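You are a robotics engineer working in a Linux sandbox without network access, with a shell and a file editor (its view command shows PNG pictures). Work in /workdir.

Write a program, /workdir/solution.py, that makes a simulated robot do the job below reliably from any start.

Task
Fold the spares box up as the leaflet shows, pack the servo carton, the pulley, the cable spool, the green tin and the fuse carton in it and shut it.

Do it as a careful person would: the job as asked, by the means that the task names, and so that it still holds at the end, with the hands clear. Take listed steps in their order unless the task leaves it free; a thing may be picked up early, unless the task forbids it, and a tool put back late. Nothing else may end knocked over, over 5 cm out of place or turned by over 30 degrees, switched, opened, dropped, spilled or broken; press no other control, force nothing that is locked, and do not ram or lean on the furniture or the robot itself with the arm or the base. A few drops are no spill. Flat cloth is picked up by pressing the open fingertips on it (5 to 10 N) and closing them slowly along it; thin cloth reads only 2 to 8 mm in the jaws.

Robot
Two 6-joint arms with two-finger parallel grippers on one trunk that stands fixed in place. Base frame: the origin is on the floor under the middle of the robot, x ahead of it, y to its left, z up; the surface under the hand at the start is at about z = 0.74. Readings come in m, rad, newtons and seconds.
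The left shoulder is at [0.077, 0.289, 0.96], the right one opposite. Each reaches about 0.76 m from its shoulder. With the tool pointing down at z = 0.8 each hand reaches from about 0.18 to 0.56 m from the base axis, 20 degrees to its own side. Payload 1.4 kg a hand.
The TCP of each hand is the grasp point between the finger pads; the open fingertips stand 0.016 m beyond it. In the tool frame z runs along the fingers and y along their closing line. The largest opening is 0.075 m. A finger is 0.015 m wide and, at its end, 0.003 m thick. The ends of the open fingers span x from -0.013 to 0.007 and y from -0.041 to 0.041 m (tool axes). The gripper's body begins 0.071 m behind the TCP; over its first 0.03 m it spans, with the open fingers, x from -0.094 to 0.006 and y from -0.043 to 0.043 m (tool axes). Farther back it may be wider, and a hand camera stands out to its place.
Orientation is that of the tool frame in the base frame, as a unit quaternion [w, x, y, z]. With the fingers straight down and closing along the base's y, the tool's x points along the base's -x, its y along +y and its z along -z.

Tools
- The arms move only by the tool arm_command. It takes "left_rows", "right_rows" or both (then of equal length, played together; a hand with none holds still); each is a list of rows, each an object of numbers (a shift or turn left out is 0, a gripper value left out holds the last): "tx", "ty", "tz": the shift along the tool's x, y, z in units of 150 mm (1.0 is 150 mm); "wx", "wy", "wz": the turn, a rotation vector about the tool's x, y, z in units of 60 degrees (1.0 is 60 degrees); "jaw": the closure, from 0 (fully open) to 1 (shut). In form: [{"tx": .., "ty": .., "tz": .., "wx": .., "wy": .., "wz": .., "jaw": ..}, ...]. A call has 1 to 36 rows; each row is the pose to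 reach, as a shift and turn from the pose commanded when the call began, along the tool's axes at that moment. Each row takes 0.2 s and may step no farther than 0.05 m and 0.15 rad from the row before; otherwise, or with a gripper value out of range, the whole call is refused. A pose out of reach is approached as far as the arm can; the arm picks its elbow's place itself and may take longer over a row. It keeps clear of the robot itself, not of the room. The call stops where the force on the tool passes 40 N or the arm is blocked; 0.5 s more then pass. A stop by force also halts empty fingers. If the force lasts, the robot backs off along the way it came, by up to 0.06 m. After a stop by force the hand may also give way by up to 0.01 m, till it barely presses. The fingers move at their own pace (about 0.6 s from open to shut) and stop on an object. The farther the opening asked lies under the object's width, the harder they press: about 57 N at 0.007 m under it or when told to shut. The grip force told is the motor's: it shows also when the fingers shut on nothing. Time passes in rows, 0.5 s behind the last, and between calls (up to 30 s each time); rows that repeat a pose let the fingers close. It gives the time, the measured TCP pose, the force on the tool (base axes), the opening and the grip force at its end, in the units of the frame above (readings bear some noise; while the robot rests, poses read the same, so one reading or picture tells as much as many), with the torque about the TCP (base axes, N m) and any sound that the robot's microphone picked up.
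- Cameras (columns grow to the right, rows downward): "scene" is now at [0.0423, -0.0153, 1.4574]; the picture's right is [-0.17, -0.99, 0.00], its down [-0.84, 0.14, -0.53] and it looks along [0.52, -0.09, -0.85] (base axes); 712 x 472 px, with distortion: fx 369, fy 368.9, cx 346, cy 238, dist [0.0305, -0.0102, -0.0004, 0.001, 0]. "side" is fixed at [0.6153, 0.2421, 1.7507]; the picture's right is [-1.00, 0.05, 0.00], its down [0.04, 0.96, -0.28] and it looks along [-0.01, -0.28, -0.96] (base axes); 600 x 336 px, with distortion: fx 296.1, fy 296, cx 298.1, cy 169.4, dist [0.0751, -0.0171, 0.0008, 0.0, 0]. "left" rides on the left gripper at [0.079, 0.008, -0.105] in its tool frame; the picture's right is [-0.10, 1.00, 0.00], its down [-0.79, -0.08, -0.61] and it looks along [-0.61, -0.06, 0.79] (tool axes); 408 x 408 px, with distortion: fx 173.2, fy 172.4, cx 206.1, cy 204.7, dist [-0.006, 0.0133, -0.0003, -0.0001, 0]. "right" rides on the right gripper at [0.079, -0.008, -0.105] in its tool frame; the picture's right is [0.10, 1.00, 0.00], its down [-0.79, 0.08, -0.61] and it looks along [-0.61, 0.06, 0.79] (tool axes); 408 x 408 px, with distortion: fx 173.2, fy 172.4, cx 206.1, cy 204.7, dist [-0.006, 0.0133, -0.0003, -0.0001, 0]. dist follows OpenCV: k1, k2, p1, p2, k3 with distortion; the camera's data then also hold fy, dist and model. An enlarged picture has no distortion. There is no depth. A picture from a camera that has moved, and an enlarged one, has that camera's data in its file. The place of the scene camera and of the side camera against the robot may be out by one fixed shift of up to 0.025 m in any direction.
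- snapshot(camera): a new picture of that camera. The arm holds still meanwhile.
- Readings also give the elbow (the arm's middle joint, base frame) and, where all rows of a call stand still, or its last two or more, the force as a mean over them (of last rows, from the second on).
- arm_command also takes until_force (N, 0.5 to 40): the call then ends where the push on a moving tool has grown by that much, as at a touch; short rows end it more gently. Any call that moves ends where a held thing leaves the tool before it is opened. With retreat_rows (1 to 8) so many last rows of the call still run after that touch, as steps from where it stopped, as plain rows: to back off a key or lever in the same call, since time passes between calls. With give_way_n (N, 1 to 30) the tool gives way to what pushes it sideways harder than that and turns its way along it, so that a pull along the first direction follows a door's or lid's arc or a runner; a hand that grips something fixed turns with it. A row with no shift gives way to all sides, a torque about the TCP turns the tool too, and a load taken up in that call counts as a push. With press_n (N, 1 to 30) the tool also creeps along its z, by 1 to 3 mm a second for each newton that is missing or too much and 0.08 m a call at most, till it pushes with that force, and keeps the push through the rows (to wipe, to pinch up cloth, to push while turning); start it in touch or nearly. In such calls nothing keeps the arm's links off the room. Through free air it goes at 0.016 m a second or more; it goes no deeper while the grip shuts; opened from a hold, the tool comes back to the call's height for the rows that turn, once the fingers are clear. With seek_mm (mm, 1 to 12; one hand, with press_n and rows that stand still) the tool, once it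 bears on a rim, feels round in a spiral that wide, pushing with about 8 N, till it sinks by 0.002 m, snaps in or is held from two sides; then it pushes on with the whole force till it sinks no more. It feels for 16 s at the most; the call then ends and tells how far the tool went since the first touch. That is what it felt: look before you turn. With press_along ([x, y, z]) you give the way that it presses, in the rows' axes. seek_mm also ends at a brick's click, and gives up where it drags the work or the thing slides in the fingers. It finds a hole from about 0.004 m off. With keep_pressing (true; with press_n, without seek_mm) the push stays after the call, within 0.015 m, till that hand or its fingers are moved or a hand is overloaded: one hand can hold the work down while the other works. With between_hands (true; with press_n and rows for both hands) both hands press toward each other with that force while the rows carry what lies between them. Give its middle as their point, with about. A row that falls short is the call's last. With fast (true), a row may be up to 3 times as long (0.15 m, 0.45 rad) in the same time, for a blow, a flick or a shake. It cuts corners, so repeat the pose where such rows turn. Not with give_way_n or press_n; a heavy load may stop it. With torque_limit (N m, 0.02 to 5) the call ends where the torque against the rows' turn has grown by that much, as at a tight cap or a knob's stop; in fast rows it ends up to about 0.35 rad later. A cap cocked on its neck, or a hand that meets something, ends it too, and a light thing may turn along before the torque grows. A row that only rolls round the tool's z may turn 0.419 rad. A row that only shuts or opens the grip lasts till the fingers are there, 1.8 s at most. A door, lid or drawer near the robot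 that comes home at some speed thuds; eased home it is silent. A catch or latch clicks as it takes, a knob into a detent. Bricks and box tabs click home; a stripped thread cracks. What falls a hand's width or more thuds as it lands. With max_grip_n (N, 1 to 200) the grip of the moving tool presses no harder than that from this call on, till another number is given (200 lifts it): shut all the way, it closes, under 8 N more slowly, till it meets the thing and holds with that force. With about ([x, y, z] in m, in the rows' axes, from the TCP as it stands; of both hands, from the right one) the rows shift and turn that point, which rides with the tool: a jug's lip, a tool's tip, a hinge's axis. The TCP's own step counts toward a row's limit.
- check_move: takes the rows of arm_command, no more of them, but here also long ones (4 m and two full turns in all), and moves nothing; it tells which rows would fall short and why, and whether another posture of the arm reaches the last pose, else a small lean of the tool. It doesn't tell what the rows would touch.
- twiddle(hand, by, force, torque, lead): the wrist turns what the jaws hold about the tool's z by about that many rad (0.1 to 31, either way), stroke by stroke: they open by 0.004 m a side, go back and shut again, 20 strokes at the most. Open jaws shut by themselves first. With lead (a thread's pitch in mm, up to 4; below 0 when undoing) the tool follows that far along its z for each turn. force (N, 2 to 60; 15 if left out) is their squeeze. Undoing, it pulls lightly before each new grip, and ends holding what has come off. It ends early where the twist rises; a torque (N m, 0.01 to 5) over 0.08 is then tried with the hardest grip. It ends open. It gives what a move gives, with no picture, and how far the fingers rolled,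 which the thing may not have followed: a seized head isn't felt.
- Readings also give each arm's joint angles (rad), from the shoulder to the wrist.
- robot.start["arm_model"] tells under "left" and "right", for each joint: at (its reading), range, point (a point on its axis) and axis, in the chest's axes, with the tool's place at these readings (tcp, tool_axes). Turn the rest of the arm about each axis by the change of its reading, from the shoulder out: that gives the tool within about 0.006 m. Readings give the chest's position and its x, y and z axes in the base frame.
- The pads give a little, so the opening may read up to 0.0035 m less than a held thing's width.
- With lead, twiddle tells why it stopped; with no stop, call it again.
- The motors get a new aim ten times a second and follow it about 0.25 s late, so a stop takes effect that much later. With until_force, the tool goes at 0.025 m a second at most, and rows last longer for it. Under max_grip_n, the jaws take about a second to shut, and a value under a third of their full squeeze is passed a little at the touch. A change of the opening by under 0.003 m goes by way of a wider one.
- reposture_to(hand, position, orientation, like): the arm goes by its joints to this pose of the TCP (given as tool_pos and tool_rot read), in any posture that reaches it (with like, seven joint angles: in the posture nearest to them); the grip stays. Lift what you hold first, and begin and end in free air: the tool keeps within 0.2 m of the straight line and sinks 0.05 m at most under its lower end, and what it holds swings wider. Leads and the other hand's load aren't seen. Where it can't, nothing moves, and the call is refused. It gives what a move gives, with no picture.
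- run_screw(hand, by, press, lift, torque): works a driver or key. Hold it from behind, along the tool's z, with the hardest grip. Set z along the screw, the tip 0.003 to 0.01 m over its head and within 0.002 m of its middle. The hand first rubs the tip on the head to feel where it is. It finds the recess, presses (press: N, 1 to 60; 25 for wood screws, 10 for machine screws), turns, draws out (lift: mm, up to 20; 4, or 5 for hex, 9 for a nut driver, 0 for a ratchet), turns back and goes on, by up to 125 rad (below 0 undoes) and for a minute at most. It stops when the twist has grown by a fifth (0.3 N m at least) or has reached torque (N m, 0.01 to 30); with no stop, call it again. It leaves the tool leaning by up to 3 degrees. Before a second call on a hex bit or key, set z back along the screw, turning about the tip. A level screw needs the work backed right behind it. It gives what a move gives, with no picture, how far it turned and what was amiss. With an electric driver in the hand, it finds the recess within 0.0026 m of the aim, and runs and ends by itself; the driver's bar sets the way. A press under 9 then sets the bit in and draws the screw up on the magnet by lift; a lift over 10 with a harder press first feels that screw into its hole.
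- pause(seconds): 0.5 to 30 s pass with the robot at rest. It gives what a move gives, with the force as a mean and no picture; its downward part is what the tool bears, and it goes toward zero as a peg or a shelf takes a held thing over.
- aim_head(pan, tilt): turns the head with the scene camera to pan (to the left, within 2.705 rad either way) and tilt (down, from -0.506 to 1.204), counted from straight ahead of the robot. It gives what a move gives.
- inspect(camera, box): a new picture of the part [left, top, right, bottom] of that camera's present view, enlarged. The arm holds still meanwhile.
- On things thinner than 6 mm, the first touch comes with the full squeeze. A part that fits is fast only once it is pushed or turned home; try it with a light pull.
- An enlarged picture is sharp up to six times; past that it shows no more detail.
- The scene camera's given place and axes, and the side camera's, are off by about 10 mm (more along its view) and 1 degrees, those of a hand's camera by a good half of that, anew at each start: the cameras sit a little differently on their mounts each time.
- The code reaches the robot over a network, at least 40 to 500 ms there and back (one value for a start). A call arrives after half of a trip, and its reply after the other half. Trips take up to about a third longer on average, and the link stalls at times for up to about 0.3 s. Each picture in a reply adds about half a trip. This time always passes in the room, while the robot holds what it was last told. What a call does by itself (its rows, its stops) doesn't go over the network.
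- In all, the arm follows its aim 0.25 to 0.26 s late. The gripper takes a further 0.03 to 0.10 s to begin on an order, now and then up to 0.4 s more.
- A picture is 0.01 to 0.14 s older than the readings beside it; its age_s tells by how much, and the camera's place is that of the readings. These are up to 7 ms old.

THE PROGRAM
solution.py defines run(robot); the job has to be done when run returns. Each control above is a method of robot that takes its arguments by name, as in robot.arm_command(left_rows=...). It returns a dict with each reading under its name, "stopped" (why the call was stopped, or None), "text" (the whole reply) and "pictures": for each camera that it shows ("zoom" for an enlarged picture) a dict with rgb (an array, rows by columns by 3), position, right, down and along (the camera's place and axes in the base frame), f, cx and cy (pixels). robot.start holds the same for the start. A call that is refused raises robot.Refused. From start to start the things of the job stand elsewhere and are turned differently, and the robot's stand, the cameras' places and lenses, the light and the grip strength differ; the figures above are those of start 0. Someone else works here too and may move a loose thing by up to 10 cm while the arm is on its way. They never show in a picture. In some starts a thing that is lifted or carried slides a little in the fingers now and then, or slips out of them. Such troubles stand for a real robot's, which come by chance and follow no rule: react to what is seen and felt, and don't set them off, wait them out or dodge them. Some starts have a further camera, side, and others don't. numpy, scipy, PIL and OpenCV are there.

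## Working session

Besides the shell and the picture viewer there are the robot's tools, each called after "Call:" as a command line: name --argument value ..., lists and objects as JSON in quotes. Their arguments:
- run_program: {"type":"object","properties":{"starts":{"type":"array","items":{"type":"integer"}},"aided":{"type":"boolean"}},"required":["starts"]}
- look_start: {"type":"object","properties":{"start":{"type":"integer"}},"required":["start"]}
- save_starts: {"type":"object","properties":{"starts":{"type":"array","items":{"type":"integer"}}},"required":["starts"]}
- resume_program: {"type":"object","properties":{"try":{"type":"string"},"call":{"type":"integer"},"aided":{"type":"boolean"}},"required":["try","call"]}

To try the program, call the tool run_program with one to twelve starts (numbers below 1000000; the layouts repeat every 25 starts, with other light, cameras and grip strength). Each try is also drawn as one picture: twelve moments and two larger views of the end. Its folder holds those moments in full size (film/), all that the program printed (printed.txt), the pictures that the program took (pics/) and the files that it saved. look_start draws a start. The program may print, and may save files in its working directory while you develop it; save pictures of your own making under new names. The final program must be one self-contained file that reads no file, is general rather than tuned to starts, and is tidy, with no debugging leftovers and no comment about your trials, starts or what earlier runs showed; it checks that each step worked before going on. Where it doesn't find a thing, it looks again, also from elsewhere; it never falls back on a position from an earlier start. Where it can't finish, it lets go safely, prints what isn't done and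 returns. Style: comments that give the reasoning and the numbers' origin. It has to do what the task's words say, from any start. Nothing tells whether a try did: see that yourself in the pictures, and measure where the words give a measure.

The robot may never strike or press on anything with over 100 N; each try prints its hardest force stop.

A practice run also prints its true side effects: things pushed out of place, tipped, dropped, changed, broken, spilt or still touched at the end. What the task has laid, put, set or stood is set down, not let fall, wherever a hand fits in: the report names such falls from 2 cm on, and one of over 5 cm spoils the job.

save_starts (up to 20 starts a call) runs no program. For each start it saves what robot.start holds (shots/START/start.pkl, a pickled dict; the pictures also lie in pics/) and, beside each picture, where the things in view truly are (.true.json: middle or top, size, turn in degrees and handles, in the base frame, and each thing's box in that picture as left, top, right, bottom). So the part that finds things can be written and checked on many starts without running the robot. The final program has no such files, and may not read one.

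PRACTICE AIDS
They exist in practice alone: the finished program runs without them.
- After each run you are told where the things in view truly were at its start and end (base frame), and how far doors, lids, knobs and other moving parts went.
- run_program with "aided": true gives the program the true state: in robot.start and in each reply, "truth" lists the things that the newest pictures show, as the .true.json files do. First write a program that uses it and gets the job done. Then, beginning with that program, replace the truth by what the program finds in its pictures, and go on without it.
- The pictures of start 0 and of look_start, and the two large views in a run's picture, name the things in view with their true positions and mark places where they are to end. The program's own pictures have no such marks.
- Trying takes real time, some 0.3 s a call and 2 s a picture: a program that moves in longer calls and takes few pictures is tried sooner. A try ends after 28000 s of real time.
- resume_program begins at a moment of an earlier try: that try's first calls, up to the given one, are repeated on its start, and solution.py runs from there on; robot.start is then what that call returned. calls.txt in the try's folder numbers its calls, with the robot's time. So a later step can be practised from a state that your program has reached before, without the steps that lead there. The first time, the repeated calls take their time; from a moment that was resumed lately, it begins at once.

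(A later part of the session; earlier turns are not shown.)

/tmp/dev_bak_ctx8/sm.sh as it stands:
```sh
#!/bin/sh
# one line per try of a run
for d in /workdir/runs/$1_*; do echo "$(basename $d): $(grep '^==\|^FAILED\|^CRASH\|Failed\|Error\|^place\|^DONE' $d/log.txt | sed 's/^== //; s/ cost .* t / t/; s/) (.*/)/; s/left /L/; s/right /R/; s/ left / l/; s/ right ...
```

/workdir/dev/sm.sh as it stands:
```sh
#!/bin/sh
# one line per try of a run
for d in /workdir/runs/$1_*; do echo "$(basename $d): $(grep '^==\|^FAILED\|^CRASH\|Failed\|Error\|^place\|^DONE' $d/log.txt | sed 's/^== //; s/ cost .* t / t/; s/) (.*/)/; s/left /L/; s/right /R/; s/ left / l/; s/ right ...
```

Call:
run_program --starts '[0,1,4,5,8,12,13,16,20]' --aided true

```text
start 0: the program ran to its end; ended at 1662 s after 572 calls; force stops 2, the hardest at 40 N; side effects: none; picture: runs/067_start0/film.png
truly, at the start (base frame, m): spares box middle [0.393, -0.165, 0.741], turned -156.0 degrees; servo carton middle [0.75, -0.021, 0.757], turned 177.0 degrees; spares box inside top [0.394, -0.167, 0.743], turned -156.0 degrees; pulley middle [0.65, -0.01, 0.756], turned 177.0 degrees; cable spool middle [0.758, 0.079, 0.756], turned 177.0 degrees; green tin middle [0.658, 0.11, 0.756], turned 177.0 degrees; fuse carton middle [0.754, 0.172, 0.755], turned 177.0 degrees; spares box front wall middle [0.353, -0.074, 0.741], turned to -0.0 degrees (shut 90.0, open 0.0); spares box wall top middle [0.342, -0.05, 0.741], turned to -0.0 degrees (shut 90.0, open 0.0); spares box right front ear middle [0.229, -0.126, 0.741], turned to -0.0 degrees (shut 90.0, open 0.0); spares box inner wall middle [0.332, -0.027, 0.741], turned to 0.0 degrees (shut 90.0, open 0.0); spares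 box right side middle [0.27, -0.219, 0.741], turned to 0.0 degrees (shut 90.0, open 0.0); spares box back wall middle [0.433, -0.256, 0.741], turned to -0.0 degrees (shut 90.0, open 0.0); spares box right back ear middle [0.31, -0.309, 0.741], turned to 0.0 degrees (shut 90.0, open 0.0); spares box left front ear middle [0.474, -0.018, 0.741], turned to -0.0 degrees (shut 90.0, open 0.0); spares box left side middle [0.516, -0.111, 0.741], turned to 0.0 degrees (shut 90.0, open 0.0)
truly, at the end (base frame, m): spares box middle [0.456, -0.072, 0.741], turned -155.0 degrees; servo carton middle [0.75, -0.021, 0.757], turned 177.0 degrees; spares box inside top [0.456, -0.073, 0.743], turned -155.0 degrees; pulley middle [0.65, -0.01, 0.756], turned 177.0 degrees; cable spool middle [0.758, 0.079, 0.756], turned 177.0 degrees; green tin middle [0.658, 0.11, 0.756], turned 177.0 degrees; fuse carton middle [0.754, 0.172, 0.755], turned 177.0 degrees; spares box wall top middle [0.424, -0.005, 0.787], turned to 85.2 degrees (shut 90.0, open 0.0); spares box left front ear middle [0.5, 0.03, 0.764], turned to 89.6 degrees (shut 90.0, open 0.0); spares box inner wall middle [0.426, -0.008, 0.765], turned to 93.9 degrees (shut 90.0, open 0.0); spares box front wall middle [0.423, -0.002, 0.764], turned to 89.4 degrees (shut 90.0, open 0.0); spares box right front ear middle [0.349, -0.04, 0.764], turned to 89.6 degrees (shut 90.0, open 0.0); spares box right side middle [0.354, -0.119, 0.764], turned to 89.2 degrees (shut 90.0, open 0.0); spares box left side middle [0.557, -0.024, 0.764], turned to 89.7 degrees (shut 90.0, open 0.0); spares box right back ear middle [0.409, -0.174, 0.764], turned to 90.0 degrees (shut 90.0, open 0.0); spares box lid middle [0.503, -0.172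, 0.846], turned to 40.7 degrees (shut 90.0, open 0.0)
truly, parts that move: spares box front wall turns from 90 (shut) to 0 (open) degrees: -0 at the start, -0.1 to 92.8 on the way, 89.4 at the end; spares box wall top turns from 90 (shut) to 0 (open) degrees: -0 at the start, -0 to 97.4 on the way, 85.2 at the end; spares box right front ear turns from 90 (shut) to 0 (open) degrees: -0 at the start, -0.1 to 134.4 on the way, 89.6 at the end; spares box inner wall turns from 90 (shut) to 0 (open) degrees: 0 at the start, -1.1 to 103.4 on the way, 93.9 at the end; spares box right side turns from 90 (shut) to 0 (open) degrees: 0 at the start, 0 to 132.4 on the way, 89.2 at the end; spares box back wall turns from 90 (shut) to 0 (open) degrees: -0 at the start, -0.5 to 85.5 on the way, 46.2 at the end; spares box right back ear turns from 90 (shut) to 0 (open) degrees: 0 at the start, 0 to 154.1 on the way, 90 at the end; spares box left front ear turns from 90 (shut) to 0 (open) degrees: -0 at the start, -5 to 142.4 on the way, 89.6 at the end

start 1: the program ran to its end; ended at 1314 s after 449 calls; force stops 0; side effects: spares box front is still touched; spares box roll is still touched; picture: runs/067_start1/film.png
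truly, at the start (base frame, m): spares box middle [0.28, -0.199, 0.741], turned -141.0 degrees; servo carton middle [0.673, 0.009, 0.757], turned -145.0 degrees; spares box inside top [0.281, -0.2, 0.743], turned -141.0 degrees; pulley middle [0.588, -0.044, 0.756], turned -145.0 degrees; cable spool middle [0.617, 0.092, 0.756], turned -145.0 degrees; green tin middle [0.519, 0.054, 0.756], turned -145.0 degrees; fuse carton middle [0.555, 0.162, 0.755], turned -145.0 degrees; spares box left side middle [0.385, -0.115, 0.741], turned to 0.0 degrees (shut 90.0, open 0.0); spares box left back ear middle [0.446, -0.193, 0.741], turned to 0.0 degrees (shut 90.0, open 0.0); spares box back wall middle [0.342, -0.277, 0.741], turned to -0.0 degrees (shut 90.0, open 0.0); spares box left front ear middle [0.321, -0.036, 0.741], turned to -0.0 degrees (shut 90.0, open 0.0); spares box front wall middle [0.218, -0.122, 0.741], turned to -0.0 degrees (shut 90.0, open 0.0); spares box wall top middle [0.202, -0.101, 0.741], turned to -0.0 degrees (shut 90.0, open 0.0); spares box left lid wing middle [0.499, -0.275, 0.741], turned to 0.0 degrees (shut 90.0, open 0.0); spares box lid middle [0.4, -0.35, 0.741], turned to 0.0 degrees (shut 90.0, open 0.0); spares box inner wall middle [0.186, -0.082, 0.741], turned to 0.0 degrees (shut 90.0, open 0.0)
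truly, at the end (base frame, m): spares box middle [0.443, -0.205, 0.741], turned 142.0 degrees; servo carton middle [0.673, 0.009, 0.757], turned -145.0 degrees; spares box inside top [0.442, -0.206, 0.743], turned 142.0 degrees; pulley middle [0.588, -0.044, 0.756], turned -145.0 degrees; cable spool middle [0.617, 0.092, 0.756], turned -145.0 degrees; green tin middle [0.519, 0.054, 0.756], turned -145.0 degrees; fuse carton middle [0.555, 0.162, 0.755], turned -145.0 degrees; spares box lid flap middle [0.304, -0.382, 0.871], turned to 62.3 degrees (shut 90.0, open 0.0); spares box wall top middle [0.488, -0.147, 0.787], turned to 85.9 degrees (shut 90.0, open 0.0); spares box right side middle [0.355, -0.136, 0.764], turned to 89.6 degrees (shut 90.0, open 0.0); spares box front wall middle [0.49, -0.144, 0.764], turned to 89.4 degrees (shut 90.0, open 0.0); spares box inner wall middle [0.486, -0.15, 0.765], turned to 93.2 degrees (shut 90.0, open 0.0); spares box lid middle [0.338, -0.339, 0.811], turned to -0.4 degrees (shut 90.0, open 0.0); spares box right lid wing middle [0.26, -0.268, 0.826], turned to 96.7 degrees (shut 90.0, open 0.0); spares box left lid wing middle [0.425, -0.398, 0.826], turned to 95.8 degrees (shut 90.0, open 0.0); spares box right back ear middle [0.33, -0.209, 0.764], turned to 90.9 degrees (shut 90.0, open 0.0)
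truly, parts that move: spares box left side turns from 90 (shut) to 0 (open) degrees: 0 at the start, 0 to 135.6 on the way, 90.6 at the end; spares box left back ear turns from 90 (shut) to 0 (open) degrees: 0 at the start, -2.5 to 156.3 on the way, 89.2 at the end; spares box back wall turns from 90 (shut) to 0 (open) degrees: -0 at the start, -0.3 to 84 on the way, 36.5 at the end; spares box left front ear turns from 90 (shut) to 0 (open) degrees: -0 at the start, -2.5 to 137.7 on the way, 89.6 at the end; spares box front wall turns from 90 (shut) to 0 (open) degrees: -0 at the start, -0.2 to 94.8 on the way, 89.4 at the end; spares box wall top turns from 90 (shut) to 0 (open) degrees: -0 at the start, -0.1 to 98.2 on the way, 85.9 at the end; spares box left lid wing turns from 90 (shut) to 0 (open) degrees: 0 at the start, 0 to 160.1 on the way, 95.8 at the end; spares box lid turns from 90 (shut) to 0 (open) degrees: 0 at the start, -0.4 to 3.7 on the way, -0.4 at the end

start 4: the program ran to its end; ended at 1434 s after 519 calls; force stops 1, the hardest at 40 N; side effects: spares box front is still touched; spares box roll is still touched; picture: runs/067_start4/film.png
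truly, at the start (base frame, m): spares box middle [0.392, -0.246, 0.741], turned -158.0 degrees; servo carton middle [0.558, 0.085, 0.757], turned 26.0 degrees; spares box inside top [0.392, -0.248, 0.743], turned -158.0 degrees; pulley middle [0.65, 0.125, 0.756], turned 26.0 degrees; cable spool middle [0.601, -0.005, 0.756], turned 26.0 degrees; green tin middle [0.703, 0.017, 0.756], turned 26.0 degrees; fuse carton middle [0.651, -0.084, 0.755], turned 26.0 degrees; spares box front wall middle [0.354, -0.154, 0.741], turned to -0.0 degrees (shut 90.0, open 0.0); spares box wall top middle [0.344, -0.13, 0.741], turned to -0.0 degrees (shut 90.0, open 0.0); spares box inner wall middle [0.334, -0.107, 0.741], turned to 0.0 degrees (shut 90.0, open 0.0); spares box right front ear middle [0.229, -0.203, 0.741], turned to -0.0 degrees (shut 90.0, open 0.0); spares box right side middle [0.268, -0.297, 0.741], turned to 0.0 degrees (shut 90.0, open 0.0); spares box left front ear middle [0.477, -0.101, 0.741], turned to -0.0 degrees (shut 90.0, open 0.0); spares box left side middle [0.516, -0.195, 0.741], turned to 0.0 degrees (shut 90.0, open 0.0); spares box back wall middle [0.43, -0.338, 0.741], turned to -0.0 degrees (shut 90.0, open 0.0); spares box right back ear middle [0.306, -0.388, 0.741], turned to 0.0 degrees (shut 90.0, open 0.0)
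truly, at the end (base frame, m): spares box middle [0.444, -0.259, 0.741], turned 141.0 degrees; servo carton middle [0.559, 0.088, 0.757], turned 27.0 degrees; spares box inside top [0.443, -0.261, 0.743], turned 141.0 degrees; pulley middle [0.65, 0.128, 0.756], turned 27.0 degrees; cable spool middle [0.602, -0.003, 0.756], turned 27.0 degrees; green tin middle [0.704, 0.021, 0.756], turned 27.0 degrees; fuse carton middle [0.652, -0.081, 0.755], turned 27.0 degrees; spares box right front ear middle [0.425, -0.15, 0.764], turned to 89.6 degrees (shut 90.0, open 0.0); spares box lid middle [0.384, -0.335, 0.844], turned to 54.5 degrees (shut 90.0, open 0.0); spares box back wall middle [0.386, -0.332, 0.758], turned to 45.0 degrees (shut 90.0, open 0.0); spares box wall top middle [0.49, -0.202, 0.787], turned to 81.0 degrees (shut 90.0, open 0.0); spares box right side middle [0.357, -0.19, 0.764], turned to 89.6 degrees (shut 90.0, open 0.0); spares box front wall middle [0.492, -0.199, 0.764], turned to 89.4 degrees (shut 90.0, open 0.0); spares box inner wall middle [0.487, -0.205, 0.766], turned to 98.0 degrees (shut 90.0, open 0.0); spares box left back ear middle [0.465, -0.371, 0.764], turned to 88.5 degrees (shut 90.0, open 0.0); spares box right back ear middle [0.33, -0.264, 0.764], turned to 88.1 degrees (shut 90.0, open 0.0)
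truly, parts that move: spares box front wall turns from 90 (shut) to 0 (open) degrees: -0 at the start, -0.2 to 92.2 on the way, 89.4 at the end; spares box wall top turns from 90 (shut) to 0 (open) degrees: -0 at the start, -0 to 97.7 on the way, 81 at the end; spares box inner wall turns from 90 (shut) to 0 (open) degrees: 0 at the start, -1 to 108.5 on the way, 98 at the end; spares box right front ear turns from 90 (shut) to 0 (open) degrees: -0 at the start, -8 to 138.3 on the way, 89.6 at the end; spares box right side turns from 90 (shut) to 0 (open) degrees: 0 at the start, 0 to 138.3 on the way, 89.6 at the end; spares box left front ear turns from 90 (shut) to 0 (open) degrees: -0 at the start, -3.4 to 141.4 on the way, 89.6 at the end; spares box left side turns from 90 (shut) to 0 (open) degrees: 0 at the start, 0 to 136.1 on the way, 89.8 at the end; spares box back wall turns from 90 (shut) to 0 (open) degrees: -0 at the start, -0.2 to 90.5 on the way, 45 at the end

start 5: the program ran to its end; ended at 1475 s after 506 calls; force stops 1, the hardest at 40 N; side effects: spares box flap is still touched; picture: runs/067_start5/film.png
truly, at the start (base frame, m): spares box middle [0.416, -0.196, 0.741], turned -57.0 degrees; servo carton middle [0.474, 0.145, 0.757], turned 107.0 degrees; spares box inside top [0.418, -0.195, 0.743], turned -57.0 degrees; pulley middle [0.449, 0.242, 0.756], turned 107.0 degrees; cable spool middle [0.57, 0.173, 0.756], turned 107.0 degrees; green tin middle [0.564, 0.278, 0.756], turned 107.0 degrees; fuse carton middle [0.656, 0.21, 0.755], turned 107.0 degrees; spares box left front ear middle [0.258, -0.139, 0.741], turned to -0.0 degrees (shut 90.0, open 0.0); spares box left side middle [0.343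, -0.083, 0.741], turned to 0.0 degrees (shut 90.0, open 0.0); spares box left back ear middle [0.425, -0.03, 0.741], turned to 0.0 degrees (shut 90.0, open 0.0); spares box front wall middle [0.333, -0.25, 0.741], turned to -0.0 degrees (shut 90.0, open 0.0); spares box wall top middle [0.311, -0.264, 0.741], turned to -0.0 degrees (shut 90.0, open 0.0); spares tray middle [0.55, 0.219, 0.746], turned 107.0 degrees; spares box inner wall middle [0.29, -0.278, 0.741], turned to -0.0 degrees (shut 90.0, open 0.0); spares box back wall middle [0.499, -0.141, 0.741], turned to -0.0 degrees (shut 90.0, open 0.0); spares box left lid wing middle [0.512, 0.015, 0.741], turned to 0.0 degrees (shut 90.0, open 0.0)
truly, at the end (base frame, m): spares box middle [0.485, -0.094, 0.741], turned -176.0 degrees; servo carton middle [0.474, 0.145, 0.757], turned 107.0 degrees; spares box inside top [0.485, -0.095, 0.743], turned -176.0 degrees; pulley middle [0.449, 0.242, 0.756], turned 107.0 degrees; cable spool middle [0.57, 0.173, 0.756], turned 107.0 degrees; green tin middle [0.564, 0.278, 0.756], turned 107.0 degrees; fuse carton middle [0.656, 0.21, 0.755], turned 107.0 degrees; spares box right lid wing middle [0.383, -0.159, 0.841], turned to 92.2 degrees (shut 90.0, open 0.0); spares box lid flap middle [0.487, -0.122, 0.916], turned to 48.7 degrees (shut 90.0, open 0.0); spares box lid middle [0.491, -0.167, 0.845], turned to 57.2 degrees (shut 90.0, open 0.0); spares box right back ear middle [0.405, -0.174, 0.764], turned to 88.2 degrees (shut 90.0, open 0.0); spares box right side middle [0.374, -0.102, 0.764], turned to 89.4 degrees (shut 90.0, open 0.0); spares box back wall middle [0.492, -0.183, 0.76], turned to 55.7 degrees (shut 90.0, open 0.0); spares box right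 front ear middle [0.397, -0.027, 0.764], turned to 89.6 degrees (shut 90.0, open 0.0); spares box wall top middle [0.48, -0.02, 0.787], turned to 81.3 degrees (shut 90.0, open 0.0); spares box left lid wing middle [0.595, -0.143, 0.841], turned to 93.3 degrees (shut 90.0, open 0.0)
truly, parts that move: spares box left front ear turns from 90 (shut) to 0 (open) degrees: -0 at the start, -4.4 to 141.6 on the way, 89.6 at the end; spares box left side turns from 90 (shut) to 0 (open) degrees: 0 at the start, 0 to 136.5 on the way, 90.6 at the end; spares box left back ear turns from 90 (shut) to 0 (open) degrees: 0 at the start, -4.3 to 153 on the way, 87.3 at the end; spares box front wall turns from 90 (shut) to 0 (open) degrees: -0 at the start, -0.2 to 92.7 on the way, 89.4 at the end; spares box wall top turns from 90 (shut) to 0 (open) degrees: -0 at the start, -0.1 to 95.5 on the way, 81.3 at the end; spares box inner wall turns from 90 (shut) to 0 (open) degrees: -0 at the start, -0.8 to 103.8 on the way, 97.7 at the end; spares box back wall turns from 90 (shut) to 0 (open) degrees: -0 at the start, -0.3 to 90.5 on the way, 55.7 at the end; spares box left lid wing turns from 90 (shut) to 0 (open) degrees: 0 at the start, 0 to 156.8 on the way, 93.3 at the end

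start 8: the program ran to its end; ended at 1457 s after 435 calls; force stops 2, the hardest at 40 N; side effects: none; picture: runs/067_start8/film.png
truly, at the start (base frame, m): spares box middle [0.357, -0.248, 0.741], turned -160.0 degrees; servo carton middle [0.697, 0.088, 0.757], turned -88.0 degrees; spares box inside top [0.357, -0.249, 0.743], turned -160.0 degrees; pulley middle [0.695, -0.012, 0.756], turned -88.0 degrees; cable spool middle [0.597, 0.087, 0.756], turned -88.0 degrees; green tin middle [0.575, -0.015, 0.756], turned -88.0 degrees; fuse carton middle [0.504, 0.075, 0.755], turned -88.0 degrees; spares box front wall middle [0.322, -0.155, 0.741], turned to -0.0 degrees (shut 90.0, open 0.0); spares box wall top middle [0.313, -0.13, 0.741], turned to -0.0 degrees (shut 90.0, open 0.0); spares box inner wall middle [0.304, -0.107, 0.741], turned to 0.0 degrees (shut 90.0, open 0.0); spares box right side middle [0.231, -0.295, 0.741], turned to 0.0 degrees (shut 90.0, open 0.0); spares box right front ear middle [0.195, -0.199, 0.741], turned to -0.0 degrees (shut 90.0, open 0.0); spares box back wall middle [0.391, -0.341, 0.741], turned to -0.0 degrees (shut 90.0, open 0.0); spares box left side middle [0.482, -0.201, 0.741], turned to 0.0 degrees (shut 90.0, open 0.0); spares box left front ear middle [0.446, -0.105, 0.741], turned to -0.0 degrees (shut 90.0, open 0.0); spares box right back ear middle [0.266, -0.387, 0.741], turned to 0.0 degrees (shut 90.0, open 0.0)
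truly, at the end (base frame, m): spares box middle [0.435, -0.158, 0.741], turned 157.0 degrees; servo carton middle [0.694, 0.093, 0.757], turned -93.0 degrees; spares box inside top [0.434, -0.16, 0.743], turned 157.0 degrees; pulley middle [0.684, -0.006, 0.756], turned -93.0 degrees; cable spool middle [0.594, 0.1, 0.756], turned -93.0 degrees; green tin middle [0.564, -0.001, 0.756], turned -93.0 degrees; fuse carton middle [0.501, 0.095, 0.755], turned -93.0 degrees; spares box right side middle [0.332, -0.114, 0.764], turned to 89.4 degrees (shut 90.0, open 0.0); spares box right back ear middle [0.327, -0.191, 0.764], turned to 92.9 degrees (shut 90.0, open 0.0); spares box right front ear middle [0.387, -0.058, 0.764], turned to 89.6 degrees (shut 90.0, open 0.0); spares box right lid wing middle [0.275, -0.268, 0.825], turned to 97.5 degrees (shut 90.0, open 0.0); spares box back wall middle [0.398, -0.246, 0.755], turned to 35.9 degrees (shut 90.0, open 0.0); spares box wall top middle [0.464, -0.09, 0.787], turned to 83.0 degrees (shut 90.0, open 0.0); spares box inner wall middle [0.462, -0.094, 0.765], turned to 96.0 degrees (shut 90.0, open 0.0); spares box front wall middle [0.465, -0.087, 0.764], turned to 89.4 degrees (shut 90.0, open 0.0); spares box lid middle [0.368, -0.316, 0.81], turned to -0.3 degrees (shut 90.0, open 0.0)
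truly, parts that move: spares box front wall turns from 90 (shut) to 0 (open) degrees: -0 at the start, -0.2 to 91.9 on the way, 89.4 at the end; spares box wall top turns from 90 (shut) to 0 (open) degrees: -0 at the start, -0 to 97.8 on the way, 83 at the end; spares box inner wall turns from 90 (shut) to 0 (open) degrees: 0 at the start, 0 to 108.8 on the way, 96 at the end; spares box right side turns from 90 (shut) to 0 (open) degrees: 0 at the start, 0 to 140.1 on the way, 89.4 at the end; spares box right front ear turns from 90 (shut) to 0 (open) degrees: -0 at the start, -11.9 to 137.8 on the way, 89.6 at the end; spares box back wall turns from 90 (shut) to 0 (open) degrees: -0 at the start, -0.1 to 84.3 on the way, 35.9 at the end; spares box left side turns from 90 (shut) to 0 (open) degrees: 0 at the start, 0 to 139.1 on the way, 89.9 at the end; spares box left front ear turns from 90 (shut) to 0 (open) degrees: -0 at the start, -9.7 to 142.5 on the way, 89.6 at the end

start 12: the program ran to its end; ended at 1062 s after 526 calls; force stops 0; side effects: none; picture: runs/067_start12/film.png
truly, at the start (base frame, m): spares box middle [0.428, -0.21, 0.741], turned -105.0 degrees; servo carton middle [0.54, 0.164, 0.757], turned -146.0 degrees; spares box inside top [0.429, -0.211, 0.743], turned -105.0 degrees; pulley middle [0.455, 0.113, 0.756], turned -146.0 degrees; cable spool middle [0.486, 0.248, 0.756], turned -146.0 degrees; green tin middle [0.387, 0.212, 0.756], turned -146.0 degrees; fuse carton middle [0.426, 0.32, 0.755], turned -146.0 degrees; spares tray middle [0.447, 0.216, 0.746], turned -146.0 degrees; spares box wall top middle [0.307, -0.178, 0.741], turned to -0.0 degrees (shut 90.0, open 0.0); spares box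 inner wall middle [0.282, -0.172, 0.741], turned to 0.0 degrees (shut 90.0, open 0.0); spares box left front ear middle [0.364, -0.055, 0.741], turned to -0.0 degrees (shut 90.0, open 0.0); spares box front wall middle [0.332, -0.185, 0.741], turned to -0.0 degrees (shut 90.0, open 0.0); spares box left side middle [0.462, -0.081, 0.741], turned to 0.0 degrees (shut 90.0, open 0.0); spares box right front ear middle [0.295, -0.314, 0.741], turned to -0.0 degrees (shut 90.0, open 0.0); spares box left back ear middle [0.558, -0.106, 0.741], turned to 0.0 degrees (shut 90.0, open 0.0); spares box back wall middle [0.524, -0.236, 0.741], turned to -0.0 degrees (shut 90.0, open 0.0)
truly, at the end (base frame, m): spares box middle [0.445, -0.073, 0.747], turned -92.0 degrees; servo carton middle [0.54, 0.171, 0.757], turned -147.0 degrees; spares box inside top [0.447, -0.073, 0.749], turned -92.0 degrees; pulley middle [0.454, 0.12, 0.756], turned -147.0 degrees; cable spool middle [0.486, 0.255, 0.756], turned -146.0 degrees; green tin middle [0.388, 0.219, 0.756], turned -146.0 degrees; fuse carton middle [0.427, 0.327, 0.755], turned -146.0 degrees; spares box right side middle [0.441, -0.207, 0.742], turned to 1.9 degrees (shut 90.0, open 0.0); spares box right back ear middle [0.539, -0.21, 0.742], turned to 1.0 degrees (shut 90.0, open 0.0); spares box back wall middle [0.545, -0.076, 0.747], turned to -0.0 degrees (shut 90.0, open 0.0); spares box right front ear middle [0.339, -0.203, 0.742], turned to 0.6 degrees (shut 90.0, open 0.0); spares box front wall middle [0.346, -0.069, 0.748], turned to 0.0 degrees (shut 90.0, open 0.0); spares box right lid wing middle [0.637, -0.204, 0.742], turned to 1.7 degrees (shut 90.0, open 0.0); spares box wall top middle [0.32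, -0.069, 0.748], turned to 0.0 degrees (shut 90.0, open 0.0); spares box lid middle [0.639, -0.08, 0.747], turned to 0.1 degrees (shut 90.0, open 0.0); spares box inner wall middle [0.295, -0.068, 0.748], turned to 0.0 degrees (shut 90.0, open 0.0)
truly, parts that move: spares box wall top turns from 90 (shut) to 0 (open) degrees: -0 at the start, -0 to 0.1 on the way, 0 at the end; spares box inner wall turns from 90 (shut) to 0 (open) degrees: 0 at the start, 0 to 0.1 on the way, 0 at the end; spares box left front ear turns from 90 (shut) to 0 (open) degrees: -0 at the start, -0 to -0 on the way, -0 at the end; spares box front wall turns from 90 (shut) to 0 (open) degrees: -0 at the start, -0 to 0.3 on the way, 0 at the end; spares box left side turns from 90 (shut) to 0 (open) degrees: 0 at the start, 0 to 74.5 on the way, 29.8 at the end; spares box right front ear turns from 90 (shut) to 0 (open) degrees: -0 at the start, -0 to 0.6 on the way, 0.6 at the end; spares box left back ear turns from 90 (shut) to 0 (open) degrees: 0 at the start, 0 to 0.1 on the way, 0.1 at the end; spares box back wall turns from 90 (shut) to 0 (open) degrees: -0 at the start, -0.1 to 0.4 on the way, -0 at the end

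start 13: the program ran to its end; ended at 1054 s after 453 calls; force stops 0; side effects: none; picture: runs/067_start13/film.png
truly, at the start (base frame, m): spares box middle [0.272, -0.216, 0.741], turned -134.0 degrees; servo carton middle [0.666, 0.081, 0.757], turned -114.0 degrees; spares box inside top [0.273, -0.217, 0.743], turned -134.0 degrees; pulley middle [0.62, -0.009, 0.756], turned -114.0 degrees; cable spool middle [0.575, 0.123, 0.756], turned -114.0 degrees; green tin middle [0.511, 0.04, 0.756], turned -114.0 degrees; fuse carton middle [0.486, 0.152, 0.755], turned -114.0 degrees; spares box left side middle [0.365, -0.119, 0.741], turned to 0.0 degrees (shut 90.0, open 0.0); spares box left back ear middle [0.436, -0.188, 0.741], turned to 0.0 degrees (shut 90.0, open 0.0); spares box back wall middle [0.344, -0.285, 0.741], turned to -0.0 degrees (shut 90.0, open 0.0); spares box left front ear middle [0.292, -0.049, 0.741], turned to -0.0 degrees (shut 90.0, open 0.0); spares box front wall middle [0.201, -0.147, 0.741], turned to -0.0 degrees (shut 90.0, open 0.0); spares box left lid wing middle [0.499, -0.263, 0.741], turned to 0.0 degrees (shut 90.0, open 0.0); spares box wall top middle [0.182, -0.129, 0.741], turned to -0.0 degrees (shut 90.0, open 0.0); spares box lid middle [0.411, -0.35, 0.741], turned to 0.0 degrees (shut 90.0, open 0.0); spares box inner wall middle [0.164, -0.112, 0.741], turned to 0.0 degrees (shut 90.0, open 0.0)
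truly, at the end (base frame, m): spares box middle [0.268, -0.222, 0.741], turned -133.0 degrees; servo carton middle [0.666, 0.081, 0.757], turned -114.0 degrees; spares box inside top [0.269, -0.223, 0.743], turned -133.0 degrees; pulley middle [0.62, -0.009, 0.756], turned -114.0 degrees; cable spool middle [0.575, 0.123, 0.756], turned -114.0 degrees; green tin middle [0.511, 0.04, 0.756], turned -114.0 degrees; fuse carton middle [0.486, 0.152, 0.755], turned -114.0 degrees; spares box left side middle [0.359, -0.125, 0.75], turned to 21.8 degrees (shut 90.0, open 0.0); spares box left back ear middle [0.431, -0.193, 0.75], turned to 0.3 degrees (shut 90.0, open 0.0); spares box left front ear middle [0.285, -0.056, 0.75], turned to 0.0 degrees (shut 90.0, open 0.0); spares box left lid wing middle [0.496, -0.266, 0.742], turned to 0.1 degrees (shut 90.0, open 0.0); spares box back wall middle [0.34, -0.29, 0.742], turned to 0.0 degrees (shut 90.0, open 0.0); spares box front wall middle [0.196, -0.154, 0.742], turned to 0.2 degrees (shut 90.0, open 0.0); spares box wall top middle [0.177, -0.136, 0.742], turned to -0.0 degrees (shut 90.0, open 0.0); spares box lid middle [0.409, -0.354, 0.742], turned to -0.0 degrees (shut 90.0, open 0.0); spares box inner wall middle [0.159, -0.118, 0.742], turned to -0.0 degrees (shut 90.0, open 0.0)
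truly, parts that move: spares box left side turns from 90 (shut) to 0 (open) degrees: 0 at the start, 0 to 52.1 on the way, 21.8 at the end; spares box left back ear turns from 90 (shut) to 0 (open) degrees: 0 at the start, 0 to 0.3 on the way, 0.3 at the end; spares box back wall turns from 90 (shut) to 0 (open) degrees: -0 at the start, -0 to 0.1 on the way, 0 at the end; spares box left front ear turns from 90 (shut) to 0 (open) degrees: -0 at the start, -0 to -0 on the way, 0 at the end; spares box front wall turns from 90 (shut) to 0 (open) degrees: -0 at the start, -0 to 0.3 on the way, 0.2 at the end; spares box left lid wing turns from 90 (shut) to 0 (open) degrees: 0 at the start, 0 to 0.1 on the way, 0.1 at the end; spares box wall top turns from 90 (shut) to 0 (open) degrees: -0 at the start, -0 to -0 on the way, -0 at the end; spares box lid turns from 90 (shut) to 0 (open) degrees: 0 at the start, -0.1 to 0 on the way, -0 at the end

start 16: the program ran to its end; ended at 1372 s after 499 calls; force stops 0; side effects: none; picture: runs/067_start16/film.png
truly, at the start (base frame, m): spares box middle [0.343, 0.111, 0.741], turned -84.0 degrees; servo carton middle [0.406, 0.399, 0.757], turned 139.0 degrees; spares box inside top [0.345, 0.112, 0.743], turned -84.0 degrees; pulley middle [0.334, 0.469, 0.756], turned 139.0 degrees; cable spool middle [0.473, 0.474, 0.756], turned 139.0 degrees; green tin middle [0.412, 0.559, 0.756], turned 139.0 degrees; fuse carton middle [0.526, 0.551, 0.755], turned 139.0 degrees; spares box right front ear middle [0.257, -0.033, 0.741], turned to -0.0 degrees (shut 90.0, open 0.0); spares box front wall middle [0.244, 0.1, 0.741], turned to -0.0 degrees (shut 90.0, open 0.0); spares box wall top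 middle [0.219, 0.098, 0.741], turned to -0.0 degrees (shut 90.0, open 0.0); spares box inner wall middle [0.193, 0.095, 0.741], turned to -0.0 degrees (shut 90.0, open 0.0); spares box right side middle [0.358, -0.022, 0.741], turned to 0.0 degrees (shut 90.0, open 0.0); spares tray middle [0.432, 0.503, 0.746], turned 139.0 degrees; spares box left side middle [0.328, 0.245, 0.741], turned to 0.0 degrees (shut 90.0, open 0.0); spares box right back ear middle [0.456, -0.011, 0.741], turned to 0.0 degrees (shut 90.0, open 0.0); spares box back wall middle [0.442, 0.122, 0.741], turned to -0.0 degrees (shut 90.0, open 0.0)
truly, at the end (base frame, m): spares box middle [0.451, 0.065, 0.741], turned -20.0 degrees; servo carton middle [0.406, 0.399, 0.757], turned 139.0 degrees; spares box inside top [0.451, 0.067, 0.743], turned -20.0 degrees; pulley middle [0.334, 0.469, 0.756], turned 139.0 degrees; cable spool middle [0.473, 0.474, 0.756], turned 139.0 degrees; fuse carton middle [0.526, 0.551, 0.755], turned 139.0 degrees; spares box left side middle [0.346, 0.103, 0.764], turned to 89.1 degrees (shut 90.0, open 0.0); spares box left lid wing middle [0.387, 0.197, 0.846], turned to 94.6 degrees (shut 90.0, open 0.0); spares box left back ear middle [0.395, 0.164, 0.764], turned to 88.7 degrees (shut 90.0, open 0.0); spares box left front ear middle [0.347, 0.025, 0.764], turned to 89.6 degrees (shut 90.0, open 0.0); spares box wall top middle [0.426, -0.004, 0.787], turned to 82.3 degrees (shut 90.0, open 0.0); spares box inner wall middle [0.427, 0.0, 0.765], turned to 96.7 degrees (shut 90.0, open 0.0); spares box front wall middle [0.425, -0.007, 0.764], turned to 89.4 degrees (shut 90.0, open 0.0); spares box lid middle [0.492, 0.177, 0.842], turned to 43.8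 degrees (shut 90.0, open 0.0); spares box back wall middle [0.483, 0.153, 0.756], turned to 39.9 degrees (shut 90.0, open 0.0); spares box lid flap middle [0.489, 0.171, 0.924], turned to 59.0 degrees (shut 90.0, open 0.0)
truly, parts that move: spares box right front ear turns from 90 (shut) to 0 (open) degrees: -0 at the start, -7.1 to 141.6 on the way, 89.6 at the end; spares box front wall turns from 90 (shut) to 0 (open) degrees: -0 at the start, -0.2 to 93.5 on the way, 89.4 at the end; spares box wall top turns from 90 (shut) to 0 (open) degrees: -0 at the start, -0 to 97.7 on the way, 82.3 at the end; spares box inner wall turns from 90 (shut) to 0 (open) degrees: -0 at the start, -1 to 109.5 on the way, 96.7 at the end; spares box right side turns from 90 (shut) to 0 (open) degrees: 0 at the start, 0 to 137.9 on the way, 89.7 at the end; spares box left side turns from 90 (shut) to 0 (open) degrees: 0 at the start, 0 to 136.3 on the way, 89.1 at the end; spares box right back ear turns from 90 (shut) to 0 (open) degrees: 0 at the start, -7.1 to 155.9 on the way, 87.1 at the end; spares box back wall turns from 90 (shut) to 0 (open) degrees: -0 at the start, -0.2 to 90.6 on the way, 39.9 at the end

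start 20: the program ran to its end; ended at 1454 s after 500 calls; force stops 0; side effects: spares box front is still touched; spares box lid is still touched; picture: runs/067_start20/film.png
truly, at the start (base frame, m): spares box middle [0.328, -0.139, 0.741], turned -125.0 degrees; servo carton middle [0.602, -0.025, 0.757], turned 127.0 degrees; spares box inside top [0.329, -0.14, 0.743], turned -125.0 degrees; pulley middle [0.546, 0.058, 0.756], turned 127.0 degrees; cable spool middle [0.683, 0.033, 0.756], turned 127.0 degrees; green tin middle [0.643, 0.13, 0.756], turned 127.0 degrees; fuse carton middle [0.752, 0.096, 0.755], turned 127.0 degrees; spares box front wall middle [0.247, -0.081, 0.741], turned to -0.0 degrees (shut 90.0, open 0.0); spares box wall top middle [0.226, -0.066, 0.741], turned to -0.0 degrees (shut 90.0, open 0.0); spares box left front ear middle [0.323, 0.029, 0.741], turned to -0.0 degrees (shut 90.0, open 0.0); spares box inner wall middle [0.205, -0.051, 0.741], turned to 0.0 degrees (shut 90.0, open 0.0); spares box back wall middle [0.408, -0.196, 0.741], turned to -0.0 degrees (shut 90.0, open 0.0); spares box left side middle [0.406, -0.03, 0.741], turned to 0.0 degrees (shut 90.0, open 0.0); spares box right side middle [0.25, -0.248, 0.741], turned to 0.0 degrees (shut 90.0, open 0.0); spares box right front ear middle [0.167, -0.189, 0.741], turned to -0.0 degrees (shut 90.0, open 0.0); spares box left back ear middle [0.486, -0.087, 0.741], turned to 0.0 degrees (shut 90.0, open 0.0)
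truly, at the end (base frame, m): spares box middle [0.53, -0.206, 0.741], turned -170.0 degrees; servo carton middle [0.602, -0.025, 0.757], turned 127.0 degrees; spares box inside top [0.531, -0.207, 0.743], turned -170.0 degrees; pulley middle [0.546, 0.058, 0.756], turned 127.0 degrees; cable spool middle [0.683, 0.033, 0.756], turned 127.0 degrees; green tin middle [0.643, 0.13, 0.756], turned 127.0 degrees; fuse carton middle [0.752, 0.096, 0.755], turned 127.0 degrees; spares box right front ear middle [0.435, -0.148, 0.765], turned to 89.6 degrees (shut 90.0, open 0.0); spares box lid middle [0.531, -0.211, 0.795], turned to 82.6 degrees (shut 90.0, open 0.0); spares box wall top middle [0.517, -0.133, 0.787], turned to 83.1 degrees (shut 90.0, open 0.0); spares box lid flap middle [0.517, -0.129, 0.79], turned to 56.3 degrees (shut 90.0, open 0.0); spares box inner wall middle [0.518, -0.137, 0.765], turned to 96.0 degrees (shut 90.0, open 0.0); spares box front wall middle [0.517, -0.13, 0.764], turned to 89.4 degrees (shut 90.0, open 0.0); spares box right side middle [0.42, -0.226, 0.764], turned to 88.8 degrees (shut 90.0, open 0.0); spares box right lid wing middle [0.427, -0.225, 0.779], turned to 95.8 degrees (shut 90.0, open 0.0); spares box back wall middle [0.544, -0.281, 0.764], turned to 90.5 degrees (shut 90.0, open 0.0)
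truly, parts that move: spares box front wall turns from 90 (shut) to 0 (open) degrees: -0 at the start, -0.2 to 92.2 on the way, 89.4 at the end; spares box wall top turns from 90 (shut) to 0 (open) degrees: -0 at the start, -0 to 98.8 on the way, 83.1 at the end; spares box left front ear turns from 90 (shut) to 0 (open) degrees: -0 at the start, -3.2 to 140.9 on the way, 89.6 at the end; spares box inner wall turns from 90 (shut) to 0 (open) degrees: 0 at the start, -0.7 to 109.6 on the way, 96 at the end; spares box back wall turns from 90 (shut) to 0 (open) degrees: -0 at the start, -0.1 to 90.6 on the way, 90.5 at the end; spares box left side turns from 90 (shut) to 0 (open) degrees: 0 at the start, 0 to 136 on the way, 90.1 at the end; spares box right side turns from 90 (shut) to 0 (open) degrees: 0 at the start, 0 to 138.2 on the way, 88.8 at the end; spares box right front ear turns from 90 (shut) to 0 (open) degrees: -0 at the start, -7.8 to 138.4 on the way, 89.6 at the end
```

```bash
cd /workdir/dev; ./sm.sh 067 50
```

```text
067_start0: Rside r15 t107|place (440 -220 40)|Lside R19 t276|Lfront ear R18 t372|Rback ear L16 t439|Lback ear R16 t498|FAILED the Lback ear sprang back |Lback ear R14 t574|place (400 -180 160)|Rfront ear L19 t690|top R14 t728|front L15 t809|back R16 t898|FAILED the back wall would not stay bent |back R15 t953|flap R15 t997|VARIANT 11|place (520 -260 100)|Lwing R21 t1092|FAILED the box does not look as it should bw=32 bo|place (520 -180 40)|back R22 t1152|Lwing l19 t1192|Rwing L16 t1286|floor R24 t1404|place (440 -260 140)|lid R5 t1468|FAILED the box does not look as it should |place (440 -20 -160)|lid R-4 t1562|FAILED the Larm cannot reach [505.  89. 840.] l=41|CRASH e())|    raise Failed(f'the {self.hand} arm cannot reac|<run_path>.Failed: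 the Larm cannot reach [505.  89|
067_start1: place (277 -246 -143)|Lside R16 t122|place (400 -140 -140)|Rside r21 t283|Rback ear r19 t386|place (320 -220 120)|Rfront ear L20 t511|Lfront ear R17 t544|Lback ear R17 t592|place (400 -140 -140)|top R20 t678|place (360 -140 -140)|front L14 t774|place (320 -140 -160)|back R21 t900|Rwing r21 t942|flap R20 t1023|VARIANT 13|place (440 -140 140)|Lwing R21 t1145|floor R22 t1218|FAILED no hand can get at the lid |place (440 -220 140)|lid R-14 t1298|FAILED the box does not look as it should |CRASH ution.py", line 2960, in run|    raise Failed('the box does not look as it shou|<run_path>.Failed: the box does not look as it sho|
067_start12: Lside R20 t90|FAILED the Lside would not fold box (416 -308 742 |Rside r21 t383|FAILED the Rside would not fold |Rside r12 t556|FAILED the Rside would not fold |Rside r13 t730|FAILED the Rside would not fold |Rside r13 t902|FAILED the Rside would not fold |CRASH Traceback (most recent call last):|    raise Failed(f'the {name} would not fold')|<run_path>.Failed: the Rside would not fold|
067_start13: Lside R13 t99|FAILED the Lside would not fold |Lside R10 t415|FAILED the Lside would not fold |Lside R12 t662|FAILED the Lside would not fold |Lside R8 t854|FAILED the Lside would not fold |CRASH Traceback (most recent call last):|    raise Failed(f'the {name} would not fold')|<run_path>.Failed: the Lside would not fold|
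067_start16: Lside l18 t92|Rside L17 t202|Lback ear l20 t281|Rback ear r15 t347|place (360 20 160)|Rfront ear L21 t466|Lfront ear l18 t508|top L15 t550|place (440 60 -140)|front L21 t653|back R22 t736|place (440 60 160)|flap R25 t818|VARIANT 9|Rwing r23 t890|Lwing R20 t974|floor L24 t1062|place (440 60 -20)|lid L0 t1146|FAILED the lid does not stay shut lf=59 l=42 box (|place (440 60 -20)|FAILED no hand can get at the lid l=44 box (451 65|CRASH Traceback (most recent call last):|    raise Failed(f'no hand can get at the {self.mo|<run_path>.Failed: no hand can get at the lid|
067_start20: Lside R13 t98|place (400 -140 -140)|Rside r21 t247|Rback ear r20 t342|Lfront ear l18 t407|Lback ear R15 t462|place (400 -180 160)|Rfront ear L19 t563|top R17 t597|place (360 -100 -160)|front L11 t696|back R20 t804|Rwing r23 t842|flap R23 t933|VARIANT 8|place (440 -140 140)|Lwing R23 t1047|FAILED the box does not look as it should box (427|place (400 -300 0)|back R23 t1107|Lwing R15 t1149|floor R25 t1240|place (440 -260 140)|lid R6 t1303|FAILED the box does not look as it should |place (440 -260 140)|lid R1 t1349|FAILED the Rarm cannot reach [ 499. -192.  842.] l|CRASH ine 2279, in do|    raise Failed(f'the {self.hand} arm cannot reac|<run_path>.Failed: the Rarm cannot reach [ 499. -1|
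067_start4: Rside r16 t89|place (440 -300 20)|Lside R23 t241|Lfront ear R19 t327|place (400 -220 160)|Rfront ear L20 t444|Lback ear R17 t478|place (400 -180 -160)|Rback ear r20 t581|top R21 t624|place (360 -180 140)|front L16 t747|back R19 t820|place (520 -180 120)|Lwing R23 t888|Rwing r21 t969|flap R23 t1082|VARIANT 14|floor R23 t1138|place (440 -260 140)|lid R6 t1187|FAILED the lid does not stay shut lf=31 l=60 bw=62|place (440 -260 140)|lid R-2 t1416|FAILED the box does not look as it should l=54|CRASH ution.py", line 2960, in run|    raise Failed('the box does not look as it shou|<run_path>.Failed: the box does not look as it sho|
067_start5: Lside R18 t99|Rside r18 t204|Rfront ear r15 t296|place (440 -180 -160)|Rback ear r18 t419|Lfront ear l16 t465|place (400 -180 -180)|Lback ear R18 t572|top R19 t612|place (400 -100 -140)|front L18 t741|place (360 -180 -160)|back R19 t856|Rwing r21 t897|flap R20 t975|VARIANT 10|place (480 -60 140)|Lwing R21 t1085|floor L20 t1165|place (440 -260 140)|lid R1 t1229|FAILED the box does not look as it should |place (440 -260 140)|lid R-3 t1272|FAILED the lid does not stay shut lf=49 l=57 bw=56|CRASH Traceback (most recent call last):|    raise Failed('the lid does not stay shut')|<run_path>.Failed: the lid does not stay shut|
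067_start8: Rside r8 t104|place (440 -300 40)|Lside R20 t261|Lfront ear R18 t393|Lback ear R16 t459|place (440 -260 160)|Rfront ear L19 t579|FAILED the Rfront ear sprang back |Rfront ear L17 t639|place (400 -180 -140)|Rback ear r20 t742|top R19 t791|place (360 -180 140)|front L14 t898|place (320 -180 -160)|back R21 t1013|flap R20 t1060|VARIANT 12|place (520 -260 100)|Lwing R21 t1185|Rwing r21 t1274|floor R23 t1367|FAILED no hand can get at the lid |place (440 -140 160)|FAILED no hand can get at the lid |CRASH Traceback (most recent call last):|    raise Failed(f'no hand can get at the {self.mo|<run_path>.Failed: no hand can get at the lid|
```

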